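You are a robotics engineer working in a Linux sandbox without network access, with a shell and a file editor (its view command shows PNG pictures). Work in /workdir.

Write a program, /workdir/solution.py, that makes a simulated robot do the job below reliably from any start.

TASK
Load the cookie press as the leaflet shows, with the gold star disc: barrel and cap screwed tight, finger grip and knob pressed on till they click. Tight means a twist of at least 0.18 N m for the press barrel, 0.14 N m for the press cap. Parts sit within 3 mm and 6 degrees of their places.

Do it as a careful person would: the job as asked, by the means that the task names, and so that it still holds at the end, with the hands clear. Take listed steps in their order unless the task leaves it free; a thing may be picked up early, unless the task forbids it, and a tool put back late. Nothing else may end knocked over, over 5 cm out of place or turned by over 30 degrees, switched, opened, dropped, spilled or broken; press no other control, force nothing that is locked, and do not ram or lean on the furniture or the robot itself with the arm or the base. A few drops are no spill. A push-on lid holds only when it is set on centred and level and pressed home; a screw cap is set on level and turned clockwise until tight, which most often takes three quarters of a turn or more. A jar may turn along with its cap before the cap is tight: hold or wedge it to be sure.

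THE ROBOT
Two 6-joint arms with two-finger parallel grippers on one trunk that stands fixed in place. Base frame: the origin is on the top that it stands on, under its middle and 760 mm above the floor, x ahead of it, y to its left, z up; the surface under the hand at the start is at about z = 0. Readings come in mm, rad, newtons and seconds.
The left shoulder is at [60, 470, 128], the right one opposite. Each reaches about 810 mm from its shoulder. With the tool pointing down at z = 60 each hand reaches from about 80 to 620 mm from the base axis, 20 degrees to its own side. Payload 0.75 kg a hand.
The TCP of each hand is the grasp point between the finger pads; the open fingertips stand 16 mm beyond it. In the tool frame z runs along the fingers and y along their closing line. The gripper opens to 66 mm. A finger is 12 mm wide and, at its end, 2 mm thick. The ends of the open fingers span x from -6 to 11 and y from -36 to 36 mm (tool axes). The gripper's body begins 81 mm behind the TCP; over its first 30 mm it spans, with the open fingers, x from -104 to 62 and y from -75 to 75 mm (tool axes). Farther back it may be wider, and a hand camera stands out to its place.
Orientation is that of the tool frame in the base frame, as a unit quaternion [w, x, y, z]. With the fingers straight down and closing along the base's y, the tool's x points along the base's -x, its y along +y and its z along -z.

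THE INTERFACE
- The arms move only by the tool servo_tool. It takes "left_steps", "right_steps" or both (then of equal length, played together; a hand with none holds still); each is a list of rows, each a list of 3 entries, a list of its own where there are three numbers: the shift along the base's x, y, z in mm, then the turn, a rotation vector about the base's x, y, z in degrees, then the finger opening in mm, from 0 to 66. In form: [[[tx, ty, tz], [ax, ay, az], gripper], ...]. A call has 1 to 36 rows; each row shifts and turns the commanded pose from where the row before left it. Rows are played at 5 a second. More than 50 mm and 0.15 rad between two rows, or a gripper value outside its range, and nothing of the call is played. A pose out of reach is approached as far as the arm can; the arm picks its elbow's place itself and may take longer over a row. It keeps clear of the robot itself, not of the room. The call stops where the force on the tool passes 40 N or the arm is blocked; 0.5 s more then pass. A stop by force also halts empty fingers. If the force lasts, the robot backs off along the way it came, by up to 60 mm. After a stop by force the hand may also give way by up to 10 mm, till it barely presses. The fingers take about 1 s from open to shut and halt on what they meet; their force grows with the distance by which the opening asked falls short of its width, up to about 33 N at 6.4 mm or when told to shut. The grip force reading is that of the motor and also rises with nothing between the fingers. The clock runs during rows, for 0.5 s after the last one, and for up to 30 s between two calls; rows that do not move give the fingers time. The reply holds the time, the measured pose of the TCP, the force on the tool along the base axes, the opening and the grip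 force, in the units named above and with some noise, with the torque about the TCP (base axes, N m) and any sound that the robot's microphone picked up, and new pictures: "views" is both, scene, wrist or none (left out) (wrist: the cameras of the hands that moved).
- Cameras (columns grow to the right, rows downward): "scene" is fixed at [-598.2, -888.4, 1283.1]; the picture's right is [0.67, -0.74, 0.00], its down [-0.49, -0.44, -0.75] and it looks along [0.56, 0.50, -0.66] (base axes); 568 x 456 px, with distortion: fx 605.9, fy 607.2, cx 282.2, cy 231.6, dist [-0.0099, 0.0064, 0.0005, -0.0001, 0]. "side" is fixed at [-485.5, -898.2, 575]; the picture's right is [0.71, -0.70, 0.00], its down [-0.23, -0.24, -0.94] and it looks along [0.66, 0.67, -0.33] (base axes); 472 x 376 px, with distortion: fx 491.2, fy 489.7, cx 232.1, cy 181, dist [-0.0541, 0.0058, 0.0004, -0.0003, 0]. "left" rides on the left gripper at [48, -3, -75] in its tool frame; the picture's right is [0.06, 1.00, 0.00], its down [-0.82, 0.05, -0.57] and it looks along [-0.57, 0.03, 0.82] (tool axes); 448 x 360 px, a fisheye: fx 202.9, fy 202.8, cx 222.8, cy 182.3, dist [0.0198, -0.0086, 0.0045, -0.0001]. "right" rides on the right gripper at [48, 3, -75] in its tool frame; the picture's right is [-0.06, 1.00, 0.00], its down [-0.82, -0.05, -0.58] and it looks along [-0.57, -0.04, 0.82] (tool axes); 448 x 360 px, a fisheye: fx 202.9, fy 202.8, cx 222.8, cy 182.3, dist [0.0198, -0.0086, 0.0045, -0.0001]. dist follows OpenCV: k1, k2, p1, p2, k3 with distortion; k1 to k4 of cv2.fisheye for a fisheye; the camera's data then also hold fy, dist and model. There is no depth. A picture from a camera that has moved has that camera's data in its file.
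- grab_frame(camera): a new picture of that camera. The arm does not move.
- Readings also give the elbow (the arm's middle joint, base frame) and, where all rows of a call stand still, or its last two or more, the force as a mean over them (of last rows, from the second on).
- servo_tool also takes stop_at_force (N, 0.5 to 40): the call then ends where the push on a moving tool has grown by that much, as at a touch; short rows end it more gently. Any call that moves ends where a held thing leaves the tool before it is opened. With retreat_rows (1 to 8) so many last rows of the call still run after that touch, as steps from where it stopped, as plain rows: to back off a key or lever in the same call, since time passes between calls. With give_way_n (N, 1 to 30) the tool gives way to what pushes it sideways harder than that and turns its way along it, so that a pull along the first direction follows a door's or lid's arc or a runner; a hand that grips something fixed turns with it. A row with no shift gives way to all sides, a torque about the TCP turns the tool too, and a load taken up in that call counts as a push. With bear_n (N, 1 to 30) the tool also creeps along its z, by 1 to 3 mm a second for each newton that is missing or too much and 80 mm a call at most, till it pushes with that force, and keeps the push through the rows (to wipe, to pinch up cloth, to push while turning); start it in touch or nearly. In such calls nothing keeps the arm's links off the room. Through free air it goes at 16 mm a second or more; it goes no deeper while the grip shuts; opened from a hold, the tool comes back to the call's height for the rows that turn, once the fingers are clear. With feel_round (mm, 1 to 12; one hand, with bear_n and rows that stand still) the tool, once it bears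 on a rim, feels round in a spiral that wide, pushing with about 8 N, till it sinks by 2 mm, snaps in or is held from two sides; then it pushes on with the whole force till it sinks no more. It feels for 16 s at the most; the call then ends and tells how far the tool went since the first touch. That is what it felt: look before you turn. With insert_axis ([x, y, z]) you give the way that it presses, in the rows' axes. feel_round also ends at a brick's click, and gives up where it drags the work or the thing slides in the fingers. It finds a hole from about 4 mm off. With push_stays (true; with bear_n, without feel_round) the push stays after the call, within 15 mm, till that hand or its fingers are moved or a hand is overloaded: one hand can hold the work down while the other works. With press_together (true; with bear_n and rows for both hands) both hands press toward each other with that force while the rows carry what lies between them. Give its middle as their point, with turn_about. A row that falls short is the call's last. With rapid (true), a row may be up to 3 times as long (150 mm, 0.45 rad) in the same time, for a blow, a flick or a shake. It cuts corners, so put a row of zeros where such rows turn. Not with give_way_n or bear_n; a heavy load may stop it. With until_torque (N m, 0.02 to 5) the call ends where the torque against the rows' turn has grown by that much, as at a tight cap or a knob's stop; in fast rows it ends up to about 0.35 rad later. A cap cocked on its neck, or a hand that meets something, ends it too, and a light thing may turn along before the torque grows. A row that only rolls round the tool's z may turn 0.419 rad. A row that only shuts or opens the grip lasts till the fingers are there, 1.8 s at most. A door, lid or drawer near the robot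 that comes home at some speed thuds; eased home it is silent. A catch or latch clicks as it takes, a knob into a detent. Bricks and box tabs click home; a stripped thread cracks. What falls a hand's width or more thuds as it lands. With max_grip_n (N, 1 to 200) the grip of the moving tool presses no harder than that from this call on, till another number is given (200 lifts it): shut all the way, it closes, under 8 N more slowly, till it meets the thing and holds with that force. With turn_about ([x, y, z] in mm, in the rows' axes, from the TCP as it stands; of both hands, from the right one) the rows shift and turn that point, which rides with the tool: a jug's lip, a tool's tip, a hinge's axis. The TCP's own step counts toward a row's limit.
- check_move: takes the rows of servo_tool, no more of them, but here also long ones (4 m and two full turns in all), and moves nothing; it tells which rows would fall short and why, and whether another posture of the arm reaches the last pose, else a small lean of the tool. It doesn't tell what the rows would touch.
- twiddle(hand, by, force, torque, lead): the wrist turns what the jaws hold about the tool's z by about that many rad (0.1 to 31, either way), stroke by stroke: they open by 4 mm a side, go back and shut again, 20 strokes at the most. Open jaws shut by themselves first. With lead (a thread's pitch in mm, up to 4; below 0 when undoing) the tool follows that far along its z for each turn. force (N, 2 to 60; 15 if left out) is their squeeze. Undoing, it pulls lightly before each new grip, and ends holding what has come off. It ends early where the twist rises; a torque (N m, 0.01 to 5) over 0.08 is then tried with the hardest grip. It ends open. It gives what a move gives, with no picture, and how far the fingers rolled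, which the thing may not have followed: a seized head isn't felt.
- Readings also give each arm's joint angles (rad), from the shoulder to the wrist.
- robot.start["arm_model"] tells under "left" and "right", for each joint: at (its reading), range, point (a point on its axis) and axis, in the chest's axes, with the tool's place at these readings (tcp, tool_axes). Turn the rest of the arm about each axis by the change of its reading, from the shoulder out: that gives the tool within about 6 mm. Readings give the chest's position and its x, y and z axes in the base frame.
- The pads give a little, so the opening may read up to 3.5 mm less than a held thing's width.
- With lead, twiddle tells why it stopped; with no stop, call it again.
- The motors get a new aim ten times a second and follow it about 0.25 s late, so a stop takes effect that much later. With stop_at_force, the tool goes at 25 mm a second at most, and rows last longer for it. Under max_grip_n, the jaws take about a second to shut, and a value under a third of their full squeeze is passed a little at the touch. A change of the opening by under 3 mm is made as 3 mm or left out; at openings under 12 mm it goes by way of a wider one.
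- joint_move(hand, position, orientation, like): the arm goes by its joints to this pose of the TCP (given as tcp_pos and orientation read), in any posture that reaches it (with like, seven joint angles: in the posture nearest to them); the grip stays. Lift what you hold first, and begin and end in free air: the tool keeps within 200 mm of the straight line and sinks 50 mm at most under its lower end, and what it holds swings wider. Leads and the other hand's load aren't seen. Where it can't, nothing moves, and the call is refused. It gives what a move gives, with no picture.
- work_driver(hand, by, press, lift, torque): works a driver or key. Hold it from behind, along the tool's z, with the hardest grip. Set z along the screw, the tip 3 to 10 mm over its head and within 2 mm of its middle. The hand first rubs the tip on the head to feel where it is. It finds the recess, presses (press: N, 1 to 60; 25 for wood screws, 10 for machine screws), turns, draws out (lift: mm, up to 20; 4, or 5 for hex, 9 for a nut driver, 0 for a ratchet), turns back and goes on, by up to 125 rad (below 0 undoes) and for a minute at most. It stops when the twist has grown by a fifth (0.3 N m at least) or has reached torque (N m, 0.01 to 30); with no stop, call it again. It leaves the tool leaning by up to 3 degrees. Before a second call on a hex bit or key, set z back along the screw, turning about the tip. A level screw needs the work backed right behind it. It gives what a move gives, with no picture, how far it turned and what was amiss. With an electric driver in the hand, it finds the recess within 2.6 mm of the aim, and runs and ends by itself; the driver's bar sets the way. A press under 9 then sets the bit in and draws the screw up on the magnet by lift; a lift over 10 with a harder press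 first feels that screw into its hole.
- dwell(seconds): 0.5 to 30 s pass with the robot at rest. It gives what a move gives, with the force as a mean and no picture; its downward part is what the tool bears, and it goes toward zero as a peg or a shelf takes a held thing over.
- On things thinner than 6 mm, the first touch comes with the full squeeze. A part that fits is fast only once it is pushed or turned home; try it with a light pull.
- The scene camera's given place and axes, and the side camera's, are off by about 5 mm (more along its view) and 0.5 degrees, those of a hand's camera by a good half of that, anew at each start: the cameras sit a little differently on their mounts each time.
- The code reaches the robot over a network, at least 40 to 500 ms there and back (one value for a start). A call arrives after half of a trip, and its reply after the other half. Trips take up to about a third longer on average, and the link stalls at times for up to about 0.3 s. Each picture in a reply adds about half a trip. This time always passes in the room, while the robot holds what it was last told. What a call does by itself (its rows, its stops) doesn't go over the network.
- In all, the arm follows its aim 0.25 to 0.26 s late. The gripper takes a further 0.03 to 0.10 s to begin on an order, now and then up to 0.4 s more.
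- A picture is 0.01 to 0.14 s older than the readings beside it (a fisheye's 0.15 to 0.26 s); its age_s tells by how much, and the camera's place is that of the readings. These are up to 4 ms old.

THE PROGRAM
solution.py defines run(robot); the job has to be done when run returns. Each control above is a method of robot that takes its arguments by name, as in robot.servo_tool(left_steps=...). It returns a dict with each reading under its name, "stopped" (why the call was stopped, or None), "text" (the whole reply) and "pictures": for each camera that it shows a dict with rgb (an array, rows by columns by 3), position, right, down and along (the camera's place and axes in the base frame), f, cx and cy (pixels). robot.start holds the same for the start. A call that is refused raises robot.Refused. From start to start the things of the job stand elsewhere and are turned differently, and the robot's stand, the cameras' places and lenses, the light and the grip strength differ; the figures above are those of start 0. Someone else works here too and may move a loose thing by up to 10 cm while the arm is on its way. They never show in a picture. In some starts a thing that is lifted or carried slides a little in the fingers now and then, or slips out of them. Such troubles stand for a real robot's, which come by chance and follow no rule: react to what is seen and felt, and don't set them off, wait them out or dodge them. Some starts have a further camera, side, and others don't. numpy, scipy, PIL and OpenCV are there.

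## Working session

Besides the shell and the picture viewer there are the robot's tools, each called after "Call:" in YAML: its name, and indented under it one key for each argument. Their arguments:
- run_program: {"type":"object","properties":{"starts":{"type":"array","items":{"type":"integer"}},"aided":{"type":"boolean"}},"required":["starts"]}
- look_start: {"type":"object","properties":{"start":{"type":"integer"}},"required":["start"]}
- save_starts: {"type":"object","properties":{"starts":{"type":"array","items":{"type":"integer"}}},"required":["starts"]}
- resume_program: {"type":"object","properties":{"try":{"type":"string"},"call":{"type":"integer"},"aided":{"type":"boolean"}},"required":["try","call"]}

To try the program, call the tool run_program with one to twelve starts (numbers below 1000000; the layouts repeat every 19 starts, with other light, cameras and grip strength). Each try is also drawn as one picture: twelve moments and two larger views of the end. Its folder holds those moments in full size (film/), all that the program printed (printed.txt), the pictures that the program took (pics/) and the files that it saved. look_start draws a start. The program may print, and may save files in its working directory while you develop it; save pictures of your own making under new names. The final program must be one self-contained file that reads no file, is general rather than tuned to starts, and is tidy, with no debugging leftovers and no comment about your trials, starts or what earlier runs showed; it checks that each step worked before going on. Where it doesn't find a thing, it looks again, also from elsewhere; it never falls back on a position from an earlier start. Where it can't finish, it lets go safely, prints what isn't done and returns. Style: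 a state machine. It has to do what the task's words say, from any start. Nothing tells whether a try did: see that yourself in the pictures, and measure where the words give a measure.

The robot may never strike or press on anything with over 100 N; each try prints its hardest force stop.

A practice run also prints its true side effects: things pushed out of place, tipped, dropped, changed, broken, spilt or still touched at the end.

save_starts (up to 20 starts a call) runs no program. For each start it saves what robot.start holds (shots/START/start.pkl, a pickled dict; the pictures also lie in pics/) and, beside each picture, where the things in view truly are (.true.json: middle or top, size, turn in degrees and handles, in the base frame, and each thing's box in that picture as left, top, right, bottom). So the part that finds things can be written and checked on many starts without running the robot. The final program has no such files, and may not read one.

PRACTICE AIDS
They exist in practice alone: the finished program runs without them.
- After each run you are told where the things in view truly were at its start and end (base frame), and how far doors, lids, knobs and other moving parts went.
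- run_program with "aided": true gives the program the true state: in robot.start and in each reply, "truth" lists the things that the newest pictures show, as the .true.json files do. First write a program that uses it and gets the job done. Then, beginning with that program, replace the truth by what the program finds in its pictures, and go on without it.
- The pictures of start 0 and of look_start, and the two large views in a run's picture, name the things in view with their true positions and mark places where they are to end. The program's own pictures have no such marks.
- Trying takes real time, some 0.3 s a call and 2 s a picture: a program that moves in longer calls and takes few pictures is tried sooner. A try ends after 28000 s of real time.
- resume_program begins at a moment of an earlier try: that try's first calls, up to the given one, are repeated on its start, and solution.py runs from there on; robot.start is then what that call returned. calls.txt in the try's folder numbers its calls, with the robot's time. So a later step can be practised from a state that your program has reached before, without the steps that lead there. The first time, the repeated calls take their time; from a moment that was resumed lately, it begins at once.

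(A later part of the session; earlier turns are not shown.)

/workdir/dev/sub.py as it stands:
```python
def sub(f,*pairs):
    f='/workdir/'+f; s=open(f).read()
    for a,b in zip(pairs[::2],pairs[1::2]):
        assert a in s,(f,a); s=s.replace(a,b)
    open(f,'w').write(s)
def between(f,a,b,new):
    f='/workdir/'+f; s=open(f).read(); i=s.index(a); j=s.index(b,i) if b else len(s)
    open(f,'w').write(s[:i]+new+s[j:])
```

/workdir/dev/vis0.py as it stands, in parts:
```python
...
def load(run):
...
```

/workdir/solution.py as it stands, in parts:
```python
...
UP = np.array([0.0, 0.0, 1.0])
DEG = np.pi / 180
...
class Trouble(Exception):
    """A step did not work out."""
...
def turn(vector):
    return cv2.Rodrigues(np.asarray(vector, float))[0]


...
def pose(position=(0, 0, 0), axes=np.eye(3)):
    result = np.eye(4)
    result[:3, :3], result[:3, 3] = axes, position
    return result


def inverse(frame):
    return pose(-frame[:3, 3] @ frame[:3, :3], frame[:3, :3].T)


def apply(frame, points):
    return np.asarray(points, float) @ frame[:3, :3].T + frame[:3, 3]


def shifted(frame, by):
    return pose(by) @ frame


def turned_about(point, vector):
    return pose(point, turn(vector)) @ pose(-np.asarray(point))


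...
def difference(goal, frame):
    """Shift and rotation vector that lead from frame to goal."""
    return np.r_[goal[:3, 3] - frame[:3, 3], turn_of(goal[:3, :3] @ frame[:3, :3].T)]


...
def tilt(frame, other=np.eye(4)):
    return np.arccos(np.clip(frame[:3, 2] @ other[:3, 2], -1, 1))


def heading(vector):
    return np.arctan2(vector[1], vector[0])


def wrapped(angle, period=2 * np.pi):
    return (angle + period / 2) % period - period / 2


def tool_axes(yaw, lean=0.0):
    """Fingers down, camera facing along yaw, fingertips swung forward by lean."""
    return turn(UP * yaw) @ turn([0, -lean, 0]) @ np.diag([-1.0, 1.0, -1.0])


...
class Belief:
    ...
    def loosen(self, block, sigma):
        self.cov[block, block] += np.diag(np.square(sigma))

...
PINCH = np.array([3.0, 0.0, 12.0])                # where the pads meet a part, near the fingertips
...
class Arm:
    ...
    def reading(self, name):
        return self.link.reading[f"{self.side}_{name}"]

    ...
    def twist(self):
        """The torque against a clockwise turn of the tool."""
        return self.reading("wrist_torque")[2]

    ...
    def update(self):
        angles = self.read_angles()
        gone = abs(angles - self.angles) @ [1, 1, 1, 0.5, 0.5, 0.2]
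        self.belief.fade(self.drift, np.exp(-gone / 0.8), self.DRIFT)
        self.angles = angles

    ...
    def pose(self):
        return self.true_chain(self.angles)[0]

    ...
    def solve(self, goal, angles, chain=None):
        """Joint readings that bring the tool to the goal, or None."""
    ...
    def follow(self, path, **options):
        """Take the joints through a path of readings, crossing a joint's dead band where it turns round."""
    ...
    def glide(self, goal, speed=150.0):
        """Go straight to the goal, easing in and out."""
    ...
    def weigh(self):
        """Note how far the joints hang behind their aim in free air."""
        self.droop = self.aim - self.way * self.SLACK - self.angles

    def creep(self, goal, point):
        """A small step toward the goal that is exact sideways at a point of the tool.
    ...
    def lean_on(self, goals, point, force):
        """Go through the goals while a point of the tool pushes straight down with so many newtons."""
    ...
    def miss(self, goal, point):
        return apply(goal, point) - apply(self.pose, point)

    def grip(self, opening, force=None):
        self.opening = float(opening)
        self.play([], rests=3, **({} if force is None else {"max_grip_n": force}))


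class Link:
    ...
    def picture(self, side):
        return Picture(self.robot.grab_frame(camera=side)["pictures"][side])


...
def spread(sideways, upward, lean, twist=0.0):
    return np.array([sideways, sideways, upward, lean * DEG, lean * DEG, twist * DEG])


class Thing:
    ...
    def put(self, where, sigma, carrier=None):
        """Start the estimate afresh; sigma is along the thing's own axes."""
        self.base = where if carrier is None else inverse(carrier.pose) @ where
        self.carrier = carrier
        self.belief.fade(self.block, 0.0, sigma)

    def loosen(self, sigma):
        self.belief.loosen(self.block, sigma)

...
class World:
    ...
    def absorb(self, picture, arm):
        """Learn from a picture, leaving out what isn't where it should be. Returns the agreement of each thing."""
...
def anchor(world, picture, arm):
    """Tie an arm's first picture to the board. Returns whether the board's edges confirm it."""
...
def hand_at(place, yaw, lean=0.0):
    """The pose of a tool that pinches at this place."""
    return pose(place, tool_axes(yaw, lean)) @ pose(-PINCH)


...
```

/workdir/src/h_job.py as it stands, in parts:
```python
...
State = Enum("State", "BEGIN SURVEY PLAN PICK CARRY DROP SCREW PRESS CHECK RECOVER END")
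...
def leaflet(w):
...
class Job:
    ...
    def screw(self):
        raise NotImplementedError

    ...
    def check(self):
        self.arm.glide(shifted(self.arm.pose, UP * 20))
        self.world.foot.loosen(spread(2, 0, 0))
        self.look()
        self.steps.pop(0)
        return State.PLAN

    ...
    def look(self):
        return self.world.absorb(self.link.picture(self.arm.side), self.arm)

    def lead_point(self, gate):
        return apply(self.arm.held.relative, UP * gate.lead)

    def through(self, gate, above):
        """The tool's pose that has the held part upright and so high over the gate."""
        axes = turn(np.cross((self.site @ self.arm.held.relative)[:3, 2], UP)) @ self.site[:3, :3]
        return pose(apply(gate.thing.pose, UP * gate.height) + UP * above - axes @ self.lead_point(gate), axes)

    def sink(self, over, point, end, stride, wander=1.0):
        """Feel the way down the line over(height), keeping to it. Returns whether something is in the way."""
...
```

```bash
cd /workdir; cat src/g_plan.py src/h_job.py; echo ------; cat dev/e9.py dev/hook.py build.sh; echo -----; cat dev/lib.py dev/sub.py
```

```text
# ---------------------------------------------------------------- planning

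def hand_at(place, yaw, lean=0.0):
    """The pose of a tool that pinches at this place."""
    return pose(place, tool_axes(yaw, lean)) @ pose(-PINCH)


class Planner:
    """Chooses poses and ways that keep a hand clear of the parts and over the board."""
    ROOM = 12.0

    def __init__(self, world):
        self.world = world

    def clearance(self, arm, spheres, ignored=()):
        """The least gap between the spheres and the parts that stand about or the other arm."""
        gaps = [100.0]
        for part in self.world.parts:
            if part.known and part is not arm.held and part not in ignored:
                local = apply(inverse(part.pose), spheres[:, :3])
                radius, bottom, top = part.shape.hull.T[:, :, None]
                across = np.maximum(np.hypot(local[:, 0], local[:, 1]) - radius, 0)
                along = np.maximum(np.maximum(bottom - local[:, 2], local[:, 2] - top), 0)
                gaps.append((np.hypot(across, along) - spheres[:, 3]).min())
        for other in self.world.link.arms:
            if other is not arm:
                theirs = other.spheres(other.angles, other.width)
                apart = np.linalg.norm(spheres[:, None, :3] - theirs[:, :3], axis=2)
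                gaps.append((apart - spheres[:, 3:] - theirs[:, 3]).min() - 15)
        return min(gaps)

    def overhang(self, goal):
        """How far the hand stands out over the board's edge, where other things may stand."""
        spheres = hand_spheres(66)
        local = apply(inverse(self.world.board.pose) @ goal, spheres[:, :3])
        return ((abs(local[:, :2]) - BOARD_HALF).max(1) + spheres[:, 3]).max()

    def cost(self, arm, goal, rise, ignored, roll):
        """How awkward it is to come straight down on the goal from so much higher."""
        total = (max(self.overhang(goal) - 15, 0) / 15) ** 2
        for height in (0, rise):
            angles = arm.posture(shifted(goal, UP * height))
            if angles is None:
                return np.inf
            spheres = arm.spheres(angles, 66)
            gap = min(self.clearance(arm, spheres, ignored), (spheres[10:, 2] - spheres[10:, 3]).min() - BOARD_TOP)
            total += (np.inf if gap < 2 else (max(22 - gap, 0) / 5) ** 2) + (max(0.9 - angles[2], 0) / 0.2) ** 2
        return total + 0.3 * (angles[5] - roll) ** 2 + 2 * angles[3] ** 2

    def best_pose(self, arm, place, lean, rise, yaws, ignored, roll=0.0):
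        """The cost and the pose of the best way to pinch at a place."""
        goals = [hand_at(place, yaw, lean) for yaw in yaws]
        costs = [self.cost(arm, goal, rise, ignored, roll) for goal in goals]
        return min(costs), goals[np.argmin(costs)]

    def passable(self, arm, start, goal):
        """Whether the hand and its load get from one pose to the other in a straight line."""
        ends = [arm.posture(start), arm.posture(goal)]
        if ends[0] is None or ends[1] is None:
            return False
        count = int(np.linalg.norm((goal - start)[:3, 3]) / 12 + abs(ends[1] - ends[0]).max() / 0.15) + 2
        for angles in arm.line(*ends, np.linspace(0, 1, count)):
            spheres = arm.spheres(angles, arm.width)
            if arm.held is not None:
                rim = rings((arm.held.shape.radius, 0), (arm.held.shape.radius / 2, 0))
                spheres = np.vstack([spheres, np.c_[apply(arm.true_chain(angles)[0] @ arm.held.relative, rim),
                                                    np.full(len(rim), 2.0)]])
            if self.clearance(arm, spheres) < self.ROOM:
                return False
        return True

    def travel(self, arm, goal):
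        """Go up as far as the way needs, across, and down to the goal."""
        start = arm.pose
        for height in max(start[2, 3], goal[2, 3]) + np.arange(0, 240, 15):
            corners = [shifted(end, UP * (height - end[2, 3])) for end in (start, goal)]
            if self.passable(arm, *corners):
                for stop in corners + [goal]:
                    if abs(difference(stop, arm.pose) / np.repeat([6, 0.05], 3)).max() > 1:
                        arm.glide(stop)
                return
        raise Trouble(f"the {arm.side} hand finds no free way")
# ---------------------------------------------------------------- the job

State = Enum("State", "BEGIN SURVEY PLAN PICK CARRY DROP SCREW PRESS CHECK RECOVER END")

# An opening on the way home: a height on the held part has to pass a height on another thing's axis.
Gate = namedtuple("Gate", "thing height lead depth")

# One picture of the leaflet. The part is pinched at the height hold, where it is so wide, and ends at
# the height seat on what takes it.
Step = namedtuple("Step", "part onto seat hold width squeeze leans gates ending effort")


def leaflet(w):
    upright, leaning = (0, 10), (0, 10, 20, 30, 40)
    return [
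        Step(w.star, w.foot, 12, 2, 49, 20, leaning[:3], [Gate(w.foot, 27, 0, np.inf)], State.DROP, 0),
        Step(w.barrel, w.foot, 14, 58, 50, 200, (0,), [Gate(w.foot, 27, 0, 2.5)], State.SCREW, 0.18),
        Step(w.dough, w.barrel, 0, 70, 42, 5, upright, [Gate(w.barrel, 115, 0, np.inf)], State.DROP, 0),
        Step(w.plunger, w.barrel, 78, 70, 9.4, 200, leaning, [Gate(w.barrel, 115, 0, 34)], State.DROP, 0),
        Step(w.cap, w.barrel, 101, 23, 21.7, 200, leaning[:4],
             [Gate(w.plunger, 107.7, 15, 30), Gate(w.barrel, 115, 0, 2.5)], State.SCREW, 0.14),
        Step(w.grip, w.cap, 16, 7, 32, 200, leaning[:3],
             [Gate(w.plunger, 107.7, 0, 15), Gate(w.cap, 28, 0, 1.5)], State.PRESS, 30),
        Step(w.knob, w.plunger, 96, 23, 35, 200, leaning, [Gate(w.plunger, 107.7, 0, 1.5)], State.PRESS, 30),
    ]


class Job:
    """The state machine: each state's method does its work and returns the next state."""
    PARKING = {"left": pose([190, 280, 280], tool_axes(-45 * DEG)), "right": pose([240, -300, 230], tool_axes(0))}

    def __init__(self, robot):
        self.link, belief = Link(robot), Belief()
        self.left, self.right = self.link.arms = [Arm(self.link, side, belief) for side in ("left", "right")]
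        self.world = World(self.link, belief)
        self.planner = Planner(self.world)
        self.steps = leaflet(self.world)
        self.arm, self.pick_axes, self.site = self.left, None, None

    @property
    def step(self):
        return self.steps[0]

    def run(self):
        state = State.BEGIN
        while state is not State.END:
            state = getattr(self, state.name.lower())()

    # -- states

    def begin(self):
        start = self.left.pose
        self.left.glide(shifted(start, UP * max(0, 370 - start[2, 3])))
        self.right.glide(self.PARKING["right"])
        self.left.glide(pose([200, 250, 370], tool_axes(0)))
        return State.SURVEY

    def survey(self):
        raise NotImplementedError

    def plan(self):
        if not self.steps:
            return State.END
        step, planner = self.step, self.planner
        stack = [part for part in self.world.parts if part.known and np.linalg.norm((part.place - step.onto.place)[:2]) < 10]
        first, last = step.gates[0], step.gates[-1]
        low = apply(last.thing.pose, UP * (last.height - last.lead + max(step.hold - last.depth, 0)))
        rise = apply(first.thing.pose, UP * (first.height + step.hold + 20))[2] - low[2]
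        yaws = np.arange(0, 360, 12) * DEG
        pick_yaws = yaws if isinstance(step.part.shape, Lathe) else (
            heading(step.part.pose[:3, 0]) + np.array([-15, 0, 15, 165, 180, 195]) * DEG)
        offers = []
        for lean in np.array(step.leans) * DEG:
            picking, pick = planner.best_pose(self.left, apply(step.part.pose, UP * step.hold), lean, 50, pick_yaws, [step.part])
            if picking < np.inf:
                placing, site = planner.best_pose(self.left, low, lean, rise, yaws, stack,
                                                  2.7 * (step.ending is State.SCREW and lean == 0))
                offers.append((picking + placing + (lean / (15 * DEG)) ** 2, pick, site))
        _, pick, self.site = min(offers, key=lambda offer: offer[0])
        self.pick_axes = pick[:3, :3]
        return State.PICK

    def pick(self):
        step, arm, part = self.step, self.arm, self.step.part

        def over(height):
            return pose(apply(part.pose, UP * step.hold) + UP * height, self.pick_axes) @ pose(-PINCH)

        top = part.shape.height - step.hold + 5
        self.planner.travel(arm, over(top + 40))
        part.loosen(spread(3, 0, 0))
        self.look()
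        arm.glide(over(top + 8), 80)
        self.look()
        self.sink(over, PINCH, 0.0, 7.0)
        self.look()
        arm.grip(0, step.squeeze)
        if abs(arm.width - step.width) > 4:
            raise Trouble(f"the fingers missed the {part.name}")
        relative = inverse(arm.pose) @ part.pose
        relative[1, 3] -= apply(relative, UP * step.hold)[1]
        part.put(arm.pose @ relative, spread(0.7, 0.7, 1.5, 3 * isinstance(part.shape, Prism)), arm)
        arm.held = part
        self.look()
        arm.glide(shifted(arm.pose, UP * 30), 80)
        part.loosen(spread(0.5, 0.5, 1))
        self.look()
        return State.CARRY

    def carry(self):
        step, arm = self.step, self.arm
        first = step.gates[0]
        self.planner.travel(arm, self.through(first, first.lead + 30))
        self.world.foot.loosen(spread(2, 0, 0))
        step.part.loosen(spread(0.5, 0.5, 1))
        self.look()
        for gate in step.gates:
            self.thread(gate)
        return step.ending

    def drop(self):
        self.let_go()
        return State.CHECK

    def screw(self):
        raise NotImplementedError

    def press(self):
        raise NotImplementedError

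    def check(self):
        self.arm.glide(shifted(self.arm.pose, UP * 20))
        self.world.foot.loosen(spread(2, 0, 0))
        self.look()
        self.steps.pop(0)
        return State.PLAN

    # -- what the states are made of

    def look(self):
        return self.world.absorb(self.link.picture(self.arm.side), self.arm)

    def lead_point(self, gate):
        return apply(self.arm.held.relative, UP * gate.lead)

    def through(self, gate, above):
        """The tool's pose that has the held part upright and so high over the gate."""
        axes = turn(np.cross((self.site @ self.arm.held.relative)[:3, 2], UP)) @ self.site[:3, :3]
        return pose(apply(gate.thing.pose, UP * gate.height) + UP * above - axes @ self.lead_point(gate), axes)

    def sink(self, over, point, end, stride, wander=1.0):
        """Feel the way down the line over(height), keeping to it. Returns whether something is in the way."""
        arm, level, stalled = self.arm, 3.0, 0.0
        for _ in range(150):
            miss = arm.miss(over(0), point)
            height = -miss[2]
            if height < end + 0.6:
                return False
            step = min(stride, height - end) * (1.0 if np.hypot(*miss[:2]) < wander else 0.2)
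            arm.creep(over(height - step), point)
            sunk = height + arm.miss(over(0), point)[2]
            stalled = max(0.0, stalled + step - 2 * sunk)
            if arm.push > level + 3 or stalled > 12:
                return True
            if sunk > 0.7 * step:
                level = max(level, (level + arm.push) / 2)
                arm.weigh()
        return True

    def thread(self, gate):
        """Lower the held part through a gate; where it lands on the rim, lift it and try again."""
        arm = self.arm

        def over(height):
            return self.through(gate, height)

        for _ in range(8):
            point = self.lead_point(gate)
            if -arm.miss(over(0), point)[2] > 22:
                arm.glide(over(16), 60)
            self.look()
            end = -gate.depth if gate.depth < np.inf else 2.2 - ((FINGERTIP - point) @ over(0)[2, :3]).min()
            self.sink(over, point, max(end, 0.0) + 4, 3.0, 1.5)
            self.look()
            point = self.lead_point(gate)
            if not self.sink(over, point, max(end, -4.0), 1.3, 0.6):
                self.sink(over, point, end, 4.0, 1.5)
                return
            arm.glide(over(max(end, 0.0) + 12), 40)
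            self.world.foot.loosen(spread(1.5, 0, 0))
            arm.held.loosen(spread(0.5, 0.5, 1))
        raise Trouble(f"the {arm.held.name} doesn't go onto the {gate.thing.name}")

    def let_go(self):
        step, arm = self.step, self.arm
        arm.grip(min(66, step.width + 25))
        arm.held = None
        step.part.put(step.onto.pose @ pose(UP * step.seat), spread(0.8, 1.5, 1.5, 0), step.onto)
        arm.glide(shifted(arm.pose, UP * (step.part.shape.height - step.hold + 12)), 60)
        arm.opening = 66.0


def run(robot):
    Job(robot).run()
------
OUT = open('dbg.txt', 'w')
def note(*a): print(*a, file=OUT, flush=True)
NAMES={'baking board':'board','cookie press foot':'foot','star disc':'star','clover disc':'clover','press barrel':'barrel','dough log':'dough','press plunger':'plunger','press cap':'cap','finger grip':'grip','plunger knob':'knob'}
TRUE = {}
def put_truth(w, T, sig=3):
    b=T['board']; B=pose([b['centre'][0],b['centre'][1],0],turn(UP*b['yaw']*DEG)); M=w.board.pose
    if abs(wrapped(difference(M,B)[5]))>2: B=B@pose(axes=turn(UP*np.pi))
    for k,t in T.items():
        if k!='board': th=getattr(w,k); th.put(M@inverse(B)@pose([t['centre'][0],t['centre'][1],th.rest],turn(UP*t['yaw']*DEG)),spread(sig,.1,.05,2*(k=='grip')))
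def fmt(v, n=1): return '[' + ' '.join('%.*f' % (n, x) for x in v) + ']'
def instrument(job, robot):
    def truth():
        for n,k,r in robot.log[-1:]:
            for t in r.get('truth',[]):
                if t['name'] in NAMES: TRUE[NAMES[t['name']]] = t
    def key(t): return [k for k in NAMES.values() if getattr(job.world, k) is t][0]
    def show(t, ag):
        s = '%s %s t%.1f a%.2f' % (key(t), fmt(t.place), tilt(t.pose)/DEG, ag.get(t, -1))
        T = TRUE.get(key(t))
        return s + (' (true %s y%d t%d)' % (fmt(np.r_[T['centre'][:2], T['foot_top_z'][0]], 0), T['yaw'], T['tilt']) if T else '')
    def state(tag, *a):
        r = job.link.reading; arm = job.arm
        extra = {k: v for k, v in r.items() if not k.startswith(('left_','right_','chest','left j','right j')) and k not in ('text','time','truth','pictures','stopped')}
        note(len(robot.log)-1, tag, *a, 'F', fmt(arm.reading('ft_force')), 'Tz %.2f w %.1f' % (arm.twist, arm.width), r['stopped'] or '', extra or '')
    job.note_state = state; job.truth = truth
    absorb = job.world.absorb
    def absorb2(picture, arm, *a, **k):
        ag = absorb(picture, arm, *a, **k); truth()
        things = [job.step.part] + ([job.step.gates[-1].thing] if job.step.part.carrier is not None else []) if job.steps else []
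        note(len(robot.log)-1, 'look', *[show(t, ag) for t in things if t.known], *['LOW %s %.2f' % (key(t), v) for t, v in ag.items() if v < .35 and t not in (-1, 1)],
             'rel ' + fmt(np.r_[arm.held.relative[:3, 3], arm.held.relative[:2, 2] / DEG]) if arm.held else '')
        return ag
    job.world.absorb = absorb2
    for arm in job.link.arms:
        def wrap(arm, creep=arm.creep, glide=arm.glide, grip=arm.grip):
            def creep2(goal, point):
                r = creep(goal, point); state('  creep', 'z %.1f' % apply(arm.pose, point)[2], fmt(arm.miss(goal, point))); return r
            def glide2(goal, *a):
                glide(goal, *a); state('  glide', fmt(arm.pose[:3, 3], 0), fmt(arm.miss(goal, PINCH)))
            def grip2(*a):
                grip(*a); state('  grip', *a, 'force %.1f' % arm.reading('gripper_force'))
            arm.creep, arm.glide, arm.grip = creep2, glide2, grip2
        wrap(arm)
    for s in State:
        name = s.name.lower()
        if hasattr(job, name):
            def wrap2(f, name=name):
                def g(*a):
                    note('==', name, job.step.part.name if job.steps else '', 't %.0f' % job.link.reading['time']); return f(*a)
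                return g
            setattr(job, name, wrap2(getattr(job, name)))
class Dev(Job):
    def survey(self):
        L, w = self.left, self.world
        L.glide(pose([210, 130, 320], tool_axes(0)))
        pic = self.link.picture('left'); anchor(w, pic, L); self.truth(); put_truth(w, TRUE, 5); w.absorb(pic, L)
        L.glide(pose([260, 40, 240], tool_axes(0))); self.look()
        return State.PLAN
    def screw(self):
        L, gate = self.arm, self.step.gates[-1]; pt = self.lead_point(gate)
        over = lambda h: self.through(gate, h)
        self.sink(over, pt, -20, 1.5); self.look()
        g = L.pose; centre = apply(g, pt); q0 = L.angles[5]; ang = 0
        def at(a): return shifted(turned_about(centre, -UP*a) @ g, UP*(apply(L.pose, pt)[2]-centre[2]))
        for stroke in range(3):
            while L.angles[5] > -2.7:
                L.lean_on([at(ang+.075), at(ang+.15)], pt, 4 if stroke < 2 else 15); ang += .15
                self.note_state('screw %.2f lag %.3f' % (ang, ang-(q0-L.angles[5])), fmt(apply(L.pose, pt)-centre), round(tilt(L.pose@inverse(g))/DEG,1))
                if round(ang/.15) % 6 == 0: self.link.picture('left'); self.truth(); note('   true', *[(TRUE[k]['centre'], TRUE[k]['yaw'], TRUE[k]['tilt']) for k in ('foot', 'barrel')])
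                if L.twist > .4 or apply(L.pose, pt)[2] < 22 or L.width < 45: break
            L.lean_on([at(q0-L.angles[5])]*2, pt, 0); L.grip(66)
            if stroke == 2 or ang < 4: break
            L.weigh(); L.follow([L.solve(at(a), np.r_[L.angles[:5], q0-a]) for a in np.linspace(ang, 0, 45)[1:]]); ang = 0; self.note_state('back', fmt(apply(L.pose, pt)-centre))
            L.creep(at(0), pt); L.weigh(); L.grip(0)
        L.held = None; L.glide(shifted(L.pose, UP*80)); self.link.picture('left')
        return State.END
def run(robot):
    robot = Logged(robot)
    try:
        job = Dev(robot); instrument(job, robot); job.run()
    finally:
        robot.save()


# ---- development only
import pickle as _pickle
class Logged:
    def __init__(s, robot):
        s._r = robot; s.start = robot.start; s.Refused = robot.Refused; s.log = [('start', {}, robot.start)]
    def __getattr__(s, name):
        def call(**k):
            r = getattr(s._r, name)(**k); s.log.append((name, k, r)); return r
        return call
    def save(s): _pickle.dump(s.log, open('log.pkl', 'wb'))
np.set_printoptions(suppress=True, linewidth=200, precision=2)
#!/bin/bash
cd /workdir
if [ -z "$1" ]; then cat src/*.py > solution.py; else cat src/*.py dev/hook.py dev/$1.py > solution.py; fi
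python3 -m py_compile solution.py && wc -l solution.py
-----
import glob, pickle, sys
sys.path.insert(0, '/workdir')
exec(''.join(open(f).read() for f in sorted(glob.glob('/workdir/src/*.py'))))
np.set_printoptions(suppress=True, linewidth=220, precision=2)
def getlog(run): return pickle.load(open(f'/workdir/runs/{run}/log.pkl', 'rb'))
class Stub:
    def __init__(s, start): s.start = start
def plot(panels, out, w=1600, h=170):
    ims=[]
    for ys in panels:
        im=np.full((h,w,3),255,'u1'); lo=min(np.min(y) for y in ys); hi=max(np.max(y) for y in ys)+1e-9
        for y,c in zip(ys,[(200,0,0),(0,0,220),(0,150,0),(0,0,0)]):
            P=np.c_[np.linspace(50,w-5,len(y)),h-6-(np.array(y)-lo)/(hi-lo)*(h-12)].astype('i4'); cv2.polylines(im,[P],False,c,1,cv2.LINE_AA)
            for p in P: cv2.circle(im,tuple(p),2,c,-1)
        cv2.putText(im,'%.3g'%hi,(0,12),0,.45,(0,0,0)); cv2.putText(im,'%.3g'%lo,(0,h-4),0,.45,(0,0,0)); im[-1]=128; ims.append(im)
    cv2.imwrite(out,np.vstack(ims))
NAMES={'baking board':'board','cookie press foot':'foot','star disc':'star','clover disc':'clover','press barrel':'barrel','dough log':'dough','press plunger':'plunger','press cap':'cap','finger grip':'grip','plunger knob':'knob'}
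def truthof(log):
    T={}
    for n,k,r in log:
        for t in r.get('truth',[]):
            if t['name'] in NAMES: T.setdefault(NAMES[t['name']],t)
    return T
def setup(log):
    link=Link(Stub(log[0][2])); b=Belief(); link.arms=[Arm(link,s,b) for s in('left','right')]; return link,World(link,b)
def pictures(log,link):
    for n,k,r in log[1:]:
        if 'left_tcp_pos' in r:
            link.reading=r
            for a in link.arms: a.update()
        if n=='grab_frame':
            d=r['pictures'][k['camera']]; p=Picture(d); p.rgb=d['rgb']; yield p,link.arms[k['camera']=='right']
def overlay(w,p,arm,s=2):
    p.mask_fingers(arm.camera_in_tool,arm.width); rgb=(255*(p.rgb[...,::-1]/255.)**.8); rgb[~p.clear]=rgb[~p.clear]*.7+[60,0,0]
    im=cv2.resize(rgb.astype('u1'),None,fx=s,fy=s,interpolation=cv2.INTER_CUBIC); C=inverse(arm.camera)
    pts=[w.outline(t,p,arm)[:,:3] for t in [w.board]+w.parts if t.known]+[apply(arm.pose,finger_outline(sd,arm.width)[:,:3]) for sd in(-1,1)]
    for u in p.project(apply(C,np.vstack(pts))): cv2.circle(im,tuple(np.round(((u+.5)*s-.5)*16).astype(int)),12,(0,255,0),-1,cv2.LINE_AA,4)
    return im
from mont import mont
def put_truth(w,T,sig=3):
    b=T['board']; B=pose([b['centre'][0],b['centre'][1],0],turn(UP*b['yaw']*DEG)); M=w.board.pose
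    if abs(wrapped(difference(M,B)[5]))>2: B=B@pose(axes=turn(UP*np.pi))
    for k,t in T.items():
        if k!='board': th=getattr(w,k); th.put(M@inverse(B)@pose([t['centre'][0],t['centre'][1],th.rest],turn(UP*t['yaw']*DEG)),spread(sig,.1,.05,2*(k=='grip')))
def joint_log(log, side='left'):
    link,w=setup(log); a=link.arms[side=='right']; cmd=a.chain(a.angles)[0]; aim=a.angles.copy(); out=[]
    for i,(n,k,r) in enumerate(log):
        if n!='servo_tool': continue
        link.reading=r; a.update()
        if side+'_steps' not in k: continue
        for sh,tu,g in k[side+'_steps']:
            cmd=pose(cmd[:3,3]+sh,turn(np.array(tu)*DEG)@cmd[:3,:3]); aim=a.solve(cmd,aim,a.chain)
        J=a.jacobian(a.angles); J[:3]/=1000
        tau=J.T@np.r_[r[side+'_ft_force'],r[side+'_wrist_torque']]
        out.append((i,aim.copy(),a.angles.copy(),tau,len(k[side+'_steps'])))
    return out
def sub(f,*pairs):
    f='/workdir/'+f; s=open(f).read()
    for a,b in zip(pairs[::2],pairs[1::2]):
        assert a in s,(f,a); s=s.replace(a,b)
    open(f,'w').write(s)
def between(f,a,b,new):
    f='/workdir/'+f; s=open(f).read(); i=s.index(a); j=s.index(b,i) if b else len(s)
    open(f,'w').write(s[:i]+new+s[j:])
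```

```bash
cd /workdir/runs/012_start3; ls; head -12 calls.txt | cut -c1-220; tail -4 calls.txt | cut -c1-200; python3 - <<'E'
import pickle
log=pickle.load(open('log.pkl','rb'))
print(len(log)); print(log[208][2]['text']); print(log[208][2].keys())
import collections
for i,(n,k,r) in enumerate(log):
    t=r.get('text','')
    if any(w in t.lower() for w in('sound','heard','click','thud')): print(i,[l for l in t.split('\n') if any(w in l.lower() for w in('sound','heard','click','thud'))])
E
head -64 dbg.txt | cut -c1-190
```

```text
calls.txt
dbg.txt
film
film.png
log.pkl
pics
printed.txt
solution.py
1 2.3 s servo_tool
2 5.8 s servo_tool
3 7.9 s servo_tool
4 10.4 s servo_tool
5 10.6 s grab_frame
6 14.2 s servo_tool
7 14.4 s grab_frame
8 20.1 s servo_tool
9 23.1 s servo_tool
10 23.2 s grab_frame
11 25.5 s servo_tool
12 25.7 s grab_frame
213 280.7 s servo_tool
214 282.1 s servo_tool
215 284.2 s servo_tool
216 284.4 s grab_frame
217
time: 274.4
left_tcp_pos: [191.5, 31.3, 92.6]
left_orientation: [0.02, 0.643, 0.765, 0.022]
left_ft_force: [-0.5, -4.3, 18.8]
left_wrist_torque: [0.29, 0.27, 0.35]
left_gripper_width: 49.6
left_gripper_force: 28.7
left_joint angles: [1.306, 0.394, 0.0, 1.482, -0.063, 1.258, -0.075]
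left_elbow: [105.1, 306.0, 381.9]
right_tcp_pos: [239.2, -300.4, 231.1]
right_orientation: [0.002, -0.001, 1.0, 0.0]
right_ft_force: [0.8, 0.3, -2.4]
right_wrist_torque: [0.03, -0.08, 0.04]
right_gripper_width: 65.9
right_gripper_force: 0.1
right_joint angles: [0.759, -0.372, 0.0, 1.937, -0.002, 1.576, 0.756]
right_elbow: [21.0, -506.9, 429.1]
left joints allow a turn about the tool's z of: [2.967, -3.142]
chest position: [0.2, -0.0, 127.9]
chest axes: [[1.0, 0.0, 0.0001], [0.0, 1.0, 0.0], [-0.0001, 0.0, 1.0]]
dict_keys(['stopped', 'text', 'time', 'left_tcp_pos', 'left_orientation', 'left_ft_force', 'left_wrist_torque', 'left_gripper_width', 'left_gripper_force', 'left_joint angles', 'left_elbow', 'right_tcp_pos', 'right_orientation', 'right_ft_force', 'right_wrist_torque', 'right_gripper_width', 'right_gripper_force', 'right_joint angles', 'right_elbow', "left joints allow a turn about the tool's z of", 'chest position', 'chest axes', 'truth', 'pictures'])
== begin star disc t 0
1   glide [250 335 368] [-1.4 0.8 1.7] F [-2.3 2.5 -4.2] Tz -0.03 w 65.9  
2   glide [239 -301 230] [0.7 0.9 -0.5] F [-2.6 1.9 -3.9] Tz -0.03 w 65.9  
3   glide [201 249 371] [-0.8 0.7 -1.1] F [-1.5 2.4 -3.4] Tz -0.01 w 65.9  
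== survey star disc t 8
4   glide [209 131 319] [0.8 -0.8 0.7] F [-1.4 4.5 -2.6] Tz -0.03 w 65.9  
5 look star [119.2 140.1 20.0] t0.0 a0.90 (true [116 141 20] y-85 t0) 
6   glide [260 39 240] [0.3 0.9 0.2] F [-2.5 5.7 -1.5] Tz 0.01 w 65.9  
7 look star [118.6 139.9 20.0] t0.0 a0.95 (true [116 141 20] y-85 t0) 
== plan star disc t 14
== pick star disc t 14
8   glide [123 140 240] [-1.8 -1.2 -0.7] F [1.3 -4.0 0.8] Tz 0.00 w 65.9  
9   glide [118 141 80] [3.2 -2.3 -0.9] F [0.5 -0.3 1.6] Tz -0.04 w 65.9  
10 look star [117.8 139.1 20.0] t0.0 a0.98 (true [116 141 20] y-85 t0) 
11   glide [121 136 46] [-0.8 1.6 0.5] F [0.4 0.7 2.1] Tz 0.05 w 65.9  
12 look star [117.8 138.9 20.0] t0.0 a0.96 (true [116 141 20] y-85 t0) 
13   creep z 32.4 [-0.6 -0.7 0.4] F [-0.1 1.4 0.9] Tz 0.00 w 65.9  
14   creep z 25.6 [0.1 -0.8 -0.2] F [-0.2 0.3 1.7] Tz 0.04 w 65.9  
15   creep z 22.2 [-0.4 0.0 -0.2] F [0.4 -0.5 2.5] Tz 0.07 w 65.9  
16 look star [117.7 139.0 20.0] t0.0 a0.94 (true [116 141 20] y-85 t0) 
17   grip 0 20 force 18.6 F [-0.8 1.4 6.3] Tz 0.04 w 48.6  
18 look star [117.7 138.8 20.1] t0.6 a0.94 (true [116 141 20] y-85 t0) foot [190.9 44.4 12.0] t0.0 a0.84 (true [188 47 12] y-85 t0) rel [2.7 -0.1 13.3 -0.7 -0.1]
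19   glide [120 139 63] [0.3 -0.9 0.9] F [-1.5 -1.5 -2.6] Tz -0.02 w 48.6  
20 look star [117.3 139.8 49.4] t1.3 a1.00 (true [115 142 49] y-86 t0) foot [190.9 44.3 12.0] t0.0 a0.87 (true [188 47 12] y-85 t0) rel [2.7 0.0 13.3 -1.1 0.3]
== carry star disc t 34
21   glide [120 139 82] [-0.1 -0.4 0.3] F [0.9 -1.3 -3.5] Tz 0.00 w 48.6  
22   glide [191 42 82] [0.4 -0.1 0.3] F [-2.1 5.0 -0.3] Tz 0.07 w 48.6  
23 look star [190.6 44.6 68.7] t0.9 a0.79 (true [189 47 68] y-133 t1) foot [190.4 44.0 12.0] t0.0 a0.72 (true [188 47 12] y-85 t0) rel [2.8 0.0 12.7 -1.5 1.2]
24   glide [192 41 67] [-1.0 0.3 0.3] F [0.6 -1.6 1.7] Tz 0.05 w 48.6  
25 look star [191.6 43.7 54.6] t0.6 a0.69 (true [189 46 53] y-134 t2) foot [190.4 43.9 12.0] t0.0 a0.75 (true [188 47 12] y-85 t0) rel [2.8 0.0 12.6 -1.4 1.5]
26   creep z 51.7 [0.4 0.2 -0.2] F [0.7 -0.7 1.4] Tz 0.05 w 48.6  
27   creep z 48.6 [0.5 -0.3 0.6] F [-0.6 1.8 1.5] Tz 0.03 w 48.6  
28 look star [189.6 44.0 48.9] t0.3 a0.63 (true [187 47 47] y-134 t2) foot [190.3 43.9 12.0] t0.0 a0.73 (true [188 47 12] y-85 t0) rel [2.8 -0.0 12.5 -1.4 1.5]
29   creep z 48.3 [1.5 -0.0 0.3] F [-1.2 2.2 1.9] Tz 0.01 w 48.6  
30   creep z 48.2 [1.2 -0.1 -0.1] F [-1.1 2.7 0.9] Tz 0.04 w 48.6  
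31   creep z 47.7 [-0.6 0.3 0.2] F [-0.2 0.3 0.9] Tz 0.02 w 48.6  
32   creep z 47.3 [-0.3 -0.3 0.1] F [-1.1 2.5 0.4] Tz -0.01 w 48.6  
33   creep z 46.4 [-0.5 0.9 -0.4] F [0.3 -1.2 1.7] Tz 0.02 w 48.6  
34   creep z 44.7 [-0.1 -0.4 1.5] F [-0.3 -1.6 1.5] Tz 0.04 w 48.6  
== drop star disc t 52
35   grip 66 force 0.0 F [0.4 -1.4 1.3] Tz -0.01 w 65.6  
36   glide [191 43 67] [-0.1 -0.7 2.2] F [0.6 -2.2 -2.6] Tz -0.02 w 65.6  
== check star disc t 55
37   glide [191 43 88] [0.4 -0.2 -0.8] F [0.5 -2.4 -3.7] Tz -0.06 w 65.6  
38 look star [190.3 44.7 25.8] t0.9 a0.73 (true [189 47 24] y-134 t0) foot [190.1 43.8 12.0] t0.0 a0.80 (true [188 47 12] y-85 t0) 
== plan barrel t 56
== pick barrel t 56
39   glide [191 42 184] [-0.6 0.4 0.1] F [0.7 -1.6 -2.5] Tz 0.01 w 65.6  
40   glide [262 162 189] [0.1 1.0 -4.6] F [2.1 -4.2 0.8] Tz 0.00 w 65.6  
41 look barrel [260.5 165.6 12.0] t0.0 a0.64 (true [259 168 12] y-85 t0) 
42   glide [262 164 152] [0.1 -0.9 -0.3] F [1.2 -0.8 2.1] Tz 0.04 w 65.6  
43 look barrel [260.5 165.7 12.0] t0.0 a0.61 (true [259 168 12] y-85 t0) 
44   creep z 131.8 [-0.6 -1.2 1.6] F [0.1 0.5 1.5] Tz 0.03 w 65.6  
45   creep z 129.3 [0.9 -0.8 1.2] F [-1.3 1.4 1.4] Tz -0.03 w 65.6  
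46   creep z 127.6 [-0.3 1.4 0.3] F [-0.1 -0.7 1.2] Tz -0.01 w 65.6  
47   creep z 127.4 [0.3 1.7 -1.2] F [0.0 -0.6 1.3] Tz -0.01 w 65.6  
48   creep z 125.5 [-0.7 -0.3 0.5] F [-0.5 -0.6 2.6] Tz 0.02 w 65.6  
49   creep z 119.9 [-0.3 -0.7 -1.4] F [0.0 0.2 2.2] Tz 0.01 w 65.6  
50   creep z 113.2 [0.4 -0.3 -0.3] F [-0.4 -0.2 2.1] Tz 0.02 w 65.6  
51   creep z 106.3 [-0.2 -0.8 -0.1] F [0.7 0.0 2.8] Tz 0.01 w 65.6  
52   creep z 99.4 [1.6 0.5 -0.2] F [0.2 -1.2 2.4] Tz -0.03 w 65.6  
53   creep z 97.4 [0.3 -0.0 0.6] F [-1.5 0.7 2.1] Tz 0.03 w 65.6  
54   creep z 90.2 [0.1 -0.3 0.2] F [-0.2 -0.3 1.3] Tz 0.04 w 65.6  
55   creep z 85.1 [-0.2 0.1 -1.9] F [0.8 -0.2 2.2] Tz 0.00 w 65.6  
```

```bash
cd /workdir; cat > dev/hook.py <<'E'


# ---- development only
import pickle as _pickle, os as _os, time as _time, traceback as _tb
np.set_printoptions(suppress=True, linewidth=200, precision=2)
class Logged:
    def __init__(s, robot, first=0):
        s._r = robot; s.start = robot.start; s.Refused = robot.Refused; s.log = [('start', {}, robot.start)]; s.first = first
    def __getattr__(s, name):
        def call(**k):
            r = getattr(s._r, name)(**k); s.log.append((name, k, r))
            for t in r.get('truth', []):
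                if t['name'] in NAMES: TRUE[NAMES[t['name']]] = t
            return r
        return call
    def save(s): _pickle.dump(s.log, open('log.pkl', 'wb'))
    @property
    def n(s): return len(s.log) - 1 + s.first
class _P(_pickle.Pickler):
    def persistent_id(s, o):
        if isinstance(o, type) and globals().get(o.__name__) is o: return ('g', o.__name__)
        if isinstance(o, Logged): return ('robot',)
        if isinstance(o, State): return ('state', o.name)
        if isinstance(o, (Lathe, Prism)): return ('g', [k for k, v in globals().items() if v is o][0])
class _U(_pickle.Unpickler):
    def persistent_load(s, p): return s.robot if p[0] == 'robot' else State[p[1]] if p[0] == 'state' else globals()[p[1]]
OUT = None
def note(*a): print(*a, file=OUT, flush=True)
NAMES={'baking board':'board','cookie press foot':'foot','star disc':'star','clover disc':'clover','press barrel':'barrel','dough log':'dough','press plunger':'plunger','press cap':'cap','finger grip':'grip','plunger knob':'knob'}
TRUE = {}
def put_truth(w, T, sig=3):
    b=T['board']; B=pose([b['centre'][0],b['centre'][1],0],turn(UP*b['yaw']*DEG)); M=w.board.pose
    if abs(wrapped(difference(M,B)[5]))>2: B=B@pose(axes=turn(UP*np.pi))
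    for k,t in T.items():
        if k!='board': th=getattr(w,k); th.put(M@inverse(B)@pose([t['centre'][0],t['centre'][1],th.rest],turn(UP*t['yaw']*DEG)),spread(sig,.1,.05,2*(k=='grip')))
def fmt(v, n=1): return '[' + ' '.join('%.*f' % (n, x) for x in v) + ']'
JOB = None
def _key(t): return [k for k in NAMES.values() if getattr(JOB.world, k) is t][0]
def _show(t, ag={}):
    s = '%s %s t%.1f a%.2f' % (_key(t), fmt(t.place), tilt(t.pose)/DEG, ag.get(t, -1)); T = TRUE.get(_key(t))
    return s + (' (true %s y%d t%d)' % (fmt(np.r_[T['centre'][:2], T['foot_top_z'][0]], 0), T['yaw'], T['tilt']) if T else '')
def state_note(arm, tag, *a):
    r = JOB.link.reading
    extra = {k: v for k, v in r.items() if not k.startswith(('left', 'right', 'chest')) and k not in ('text', 'time', 'truth', 'pictures', 'stopped')}
    lines = [l for l in r['text'].split('\n') if not l.startswith(('left', 'right', 'chest', 'time'))]
    note(JOB.link.robot.n, arm.side[0], tag, *a, 'F', fmt(arm.reading('ft_force')), 'Tz %.2f w %.1f' % (arm.twist, arm.width), r['stopped'] or '', extra or '', lines or '')
def after(cls, name, f):
    old = getattr(cls, name)
    def new(s, *a, **k):
        r = old(s, *a, **k); f(s, r, *a, **k); return r
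    setattr(cls, name, new)
def _absorbed(w, ag, picture, arm, *a, **k):
    things = [JOB.step.part] + ([JOB.step.gates[-1].thing] if JOB.step.part.carrier is not None else []) if JOB.steps else []
    note(JOB.link.robot.n, 'look', *[_show(t, ag) for t in things if t.known], *['LOW %s %.2f' % (_key(t), v) for t, v in ag.items() if v < .35 and t not in (-1, 1)],
         'rel ' + fmt(np.r_[arm.held.relative[:3, 3], arm.held.relative[:2, 2] / DEG]) if arm.held else '')
def instrument(cls):
    after(World, 'absorb', _absorbed)
    after(Arm, 'creep', lambda s, r, goal, point: state_note(s, '  creep', 'z %.1f' % apply(s.pose, point)[2], fmt(s.miss(goal, point))))
    after(Arm, 'glide', lambda s, r, goal, *a: state_note(s, '  glide', fmt(s.pose[:3, 3], 0), fmt(s.miss(goal, PINCH)), 'yaw %.0f lean %.0f' % (heading(-goal[:3, 0])/DEG, 180-tilt(goal)/DEG)))
    after(Arm, 'grip', lambda s, r, *a: state_note(s, '  grip', *a, 'force %.1f' % s.reading('gripper_force')))
    after(Arm, 'lean_on', lambda s, r, goals, point, force: state_note(s, '  lean %.0f' % force, 'q6 %.2f z %.1f' % (s.angles[5], apply(s.pose, point)[2]), fmt(s.miss(goals[-1], point)), 'tilt %.1f' % (tilt(s.pose, goals[-1])/DEG)))
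    for st in State:
        if hasattr(cls, st.name.lower()):
            def wrap(f, st=st):
                def g(s):
                    n = s.link.robot.n
                    note('==', st.name, s.step.part.name if s.steps else '', 't %.0f call %d cpu %.0f' % (s.link.reading['time'], n, _time.process_time()))
                    _os.makedirs('ck', exist_ok=True)
                    with open('ck/%d_%s.pkl' % (n, st.name), 'wb') as o: _P(o).dump((s, st, TRUE))
                    return f(s)
                return g
            setattr(cls, st.name.lower(), wrap(getattr(cls, st.name.lower())))
def dev_run(cls, robot, resume=None):
    global JOB, OUT
    OUT = open('dbg.txt', 'w')
    if not getattr(cls, '_inst', 0): instrument(cls); cls._inst = 1
    robot = Logged(robot, int(resume.split('/')[1].split('_')[0]) if resume else 0)
    try:
        if resume:
            u = _U(open('/workdir/runs/%s/ck/%s.pkl' % tuple(resume.split('/')), 'rb')); u.robot = robot
            JOB, state, T = u.load(); TRUE.update(T); JOB.steps = leaflet(JOB.world)[7-len(JOB.steps):]
            JOB.run(state)
        else:
            JOB = cls(robot); JOB.run()
    except Exception:
        note(_tb.format_exc()); print(_tb.format_exc()[-400:])
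    finally:
        robot.save()
E
cat > dev/e10.py <<'E'
class Dev(Job):
    def survey(self):
        L, w = self.left, self.world
        L.glide(pose([210, 130, 320], tool_axes(0)))
        pic = self.link.picture('left'); anchor(w, pic, L); put_truth(w, TRUE, 5); w.absorb(pic, L)
        L.glide(pose([260, 40, 240], tool_axes(0))); self.look()
        return State.PLAN
def run(robot):
    dev_run(Dev, robot, RESUME)
E
cat > build.sh <<'E'
#!/bin/bash
cd /workdir
if [ -z "$1" ]; then cat src/*.py > solution.py; else cat src/*.py dev/hook.py dev/$1.py > solution.py; if [ -z "$2" ]; then echo "RESUME = None" >> solution.py; else echo "RESUME = '$2'" >> solution.py; fi; fi
python3 -m py_compile solution.py && wc -l solution.py
E
python3 - <<'E'
import sys; sys.path.insert(0,'dev')
from sub import *
sub('src/h_job.py','''    def run(self):
        state = State.BEGIN
''','''    def run(self, state=State.BEGIN):
''')
between('src/h_job.py','    def screw(self):','    def check(self):','''    def screw(self):
        step, arm, gate = self.step, self.arm, self.step.gates[-1]
        self.sink(lambda height: self.through(gate, height), self.lead_point(gate), -20, 1.5)
        self.look()
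        for stroke in range(7):
            if stroke or tilt(arm.pose) < np.pi - 4 * DEG:
                self.take_again()
            if self.turn_stroke():
                self.let_go()
                return State.CHECK
        raise Trouble(f"the {step.part.name} doesn't come tight")

    def press(self):
        step, arm, gate = self.step, self.arm, self.step.gates[-1]
        point = self.lead_point(gate)
        self.sink(lambda height: self.through(gate, height), point, -20, 1.5)
        self.look()
        start = arm.pose
        for force in (6, 10, 14, 18, 22, 26, 30, 30):
            arm.lean_on([shifted(start, -UP * arm.miss(start, point)[2])] * 2, point, force)
        self.look()
        arm.lean_on([arm.pose] * 2, point, 0)
        self.let_go()
        return State.CHECK

''')
sub('src/h_job.py','''    def let_go(self):
        step, arm = self.step, self.arm
        arm.grip(min(66, step.width + 25))
        arm.held = None
        step.part.put(step.onto.pose @ pose(UP * step.seat), spread(0.8, 1.5, 1.5, 0), step.onto)
''','''    def turn_stroke(self):
        """Turn the held part clockwise as far as the wrist goes. Returns whether it came tight.

        The foot stands loose, so the hand presses it on the board, the harder the more it has to twist.
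        """
        arm, start = self.arm, self.arm.pose
        point = apply(arm.held.relative, UP * self.step.hold)
        centre, turned, force, firm = apply(start, point), 0.0, 10.0, 0
        while arm.angles[5] > -2.6 and firm < 2:
            rows = int(np.clip((arm.angles[5] + 2.7) / 0.12, 1, 5 if force == 10 else 1))
            angles = turned + 0.12 * np.arange(1, rows + 1)
            level = shifted(start, UP * (apply(arm.pose, point) - centre)[2])
            arm.lean_on([turned_about(centre, -UP * angle) @ level for angle in angles], point, force)
            turned = angles[-1]
            firm = firm + 1 if arm.twist > self.step.effort + 0.13 else 0
            force = min(force + 4, 30) if arm.twist > 0.14 else max(force - 4, 10)
        arm.lean_on([arm.pose] * 2, point, 0)
        return firm == 2

    def take_again(self):
        """Open the fingers, wind the wrist back round the part and take hold again, straight from above."""
        step, arm, part = self.step, self.arm, self.step.part
        self.release(66)
        self.world.foot.loosen(spread(2, 0, 0))
        self.look()
        place = apply(part.pose, UP * step.hold)
        arm.glide(hand_at(place, heading(-arm.pose[:3, 0])), 60)
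        yaws = heading(-arm.pose[:3, 0]) + np.linspace(0, 2.7 - arm.angles[5], 45)
        path = [arm.angles]
        for yaw in yaws[1:]:
            path.append(arm.solve(hand_at(place, yaw), path[-1]))
        arm.follow(path[1:])
        self.look()
        for _ in range(2):
            arm.creep(hand_at(apply(part.pose, UP * step.hold), yaws[-1]), PINCH)
        arm.weigh()
        self.take()

    def take(self):
        step, arm, part = self.step, self.arm, self.step.part
        arm.grip(0, step.squeeze)
        if abs(arm.width - step.width) > 4:
            raise Trouble(f"the fingers missed the {part.name}")
        relative = inverse(arm.pose) @ part.pose
        relative[1, 3] -= apply(relative, UP * step.hold)[1]
        part.put(arm.pose @ relative, spread(0.7, 0.7, 1.5, 3 * isinstance(part.shape, Prism)), arm)
        arm.held = part

    def release(self, opening):
        step, arm = self.step, self.arm
        seat = apply(inverse(step.onto.pose), step.part.place)[2] if step.ending is not State.DROP else step.seat
        axes = turn(UP * heading((inverse(step.onto.pose) @ step.part.pose)[:3, 0]))
        arm.grip(opening)
        arm.held = None
        step.part.put(step.onto.pose @ pose(UP * seat, axes), spread(0.8, 2.5, 1.5, 3 * isinstance(step.part.shape, Prism)), step.onto)

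    def let_go(self):
        step, arm = self.step, self.arm
        self.release(min(66, step.width + 25))
''','''        arm.grip(0, step.squeeze)
        if abs(arm.width - step.width) > 4:
            raise Trouble(f"the fingers missed the {part.name}")
        relative = inverse(arm.pose) @ part.pose
        relative[1, 3] -= apply(relative, UP * step.hold)[1]
        part.put(arm.pose @ relative, spread(0.7, 0.7, 1.5, 3 * isinstance(part.shape, Prism)), arm)
        arm.held = part
        self.look()
''','''        self.take()
        self.look()
''')
E
./build.sh e10
```

```text
1436 solution.py
```

Call:
run_program:
  starts: [3]
  aided: true

```text
start 3: the program ran to its end; ended at 201 s after 160 calls; force stops 0; side effects: press barrel is still touched; picture: runs/013_start3/film.png
truly, at the start (base frame, mm): cookie press foot middle [188.0, 47.0, 26.0], turned -85.0 degrees; star disc middle [116.0, 141.0, 21.0], turned -85.0 degrees; dough log middle [222.0, 250.0, 51.0], turned -85.0 degrees; press plunger middle [278.0, -72.0, 66.0], turned -85.0 degrees; press barrel middle [259.0, 168.0, 70.0], turned -85.0 degrees; press cap middle [147.0, -67.0, 26.0], turned -85.0 degrees; finger grip middle [293.0, 55.0, 18.0], turned -85.0 degrees; plunger knob middle [244.0, -155.0, 28.0], turned -85.0 degrees; wire bail middle [308.0, 406.0, 299.0], turned to 0.0 degrees (shut 0.0, open 115.0); bottle stopper middle [308.0, 406.0, 305.0], turned 24.0 degrees; glass water bottle middle [308.0, 406.0, 153.0], turned 24.0 degrees; orange half middle [350.0, -368.0, 28.0], turned 4.0 degrees; cup of rice middle [332.0, -540.0, 26.0], turned 4.0 degrees; orange half middle [292.0, -407.0, 28.0], turned 4.0 degrees; cream jug middle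 [498.0, -618.0, 73.0], turned -156.0 degrees; fruit plate middle [310.0, -371.0, 11.0], turned 4.0 degrees
truly, at the end (base frame, mm): cookie press foot middle [174.0, -4.0, 26.0], turned -101.0 degrees; star disc middle [174.0, -4.0, 25.0], turned -150.0 degrees; dough log middle [222.0, 250.0, 51.0], turned -85.0 degrees; press plunger middle [278.0, -72.0, 66.0], turned -85.0 degrees; press barrel middle [190.0, 58.0, 83.0], turned 50.0 degrees; press cap middle [147.0, -67.0, 26.0], turned -85.0 degrees; finger grip middle [293.0, 55.0, 18.0], turned -85.0 degrees; plunger knob middle [244.0, -155.0, 28.0], turned -85.0 degrees; baking board middle [208.0, 48.0, 10.0], turned -85.0 degrees; clover disc middle [109.0, 231.0, 21.0], turned -85.0 degrees; orange half middle [287.0, -338.0, 28.0], turned 4.0 degrees; orange half middle [292.0, -407.0, 28.0], turned 4.0 degrees; fruit plate middle [310.0, -371.0, 11.0], turned 4.0 degrees; orange half middle [350.0, -368.0, 28.0], turned 4.0 degrees; cup of rice middle [332.0, -540.0, 26.0], turned 4.0 degrees; glass water bottle middle [308.0, 406.0, 153.0], turned 24.0 degrees
truly, parts that move: wire bail turns from 0 (shut) to 115 (open) degrees: 0 at the start, 0 to 0 on the way, 0 at the end
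"solution.py", line 1114, in run
    state = getattr(self, state.name.lower())()
  File "solution.py", line 1408, in g
    return f(s)
  File "solution.py", line 1179, in carry
    self.thread(gate)
    ~~~~~~~~~~~^^^^^^
  File "solution.py", line 1272, in thread
    raise Trouble(f"the {arm.held.name} doesn't go onto the {gate.thing.name}")
<run_path>.Trouble: the barrel doesn't go onto the foot
```

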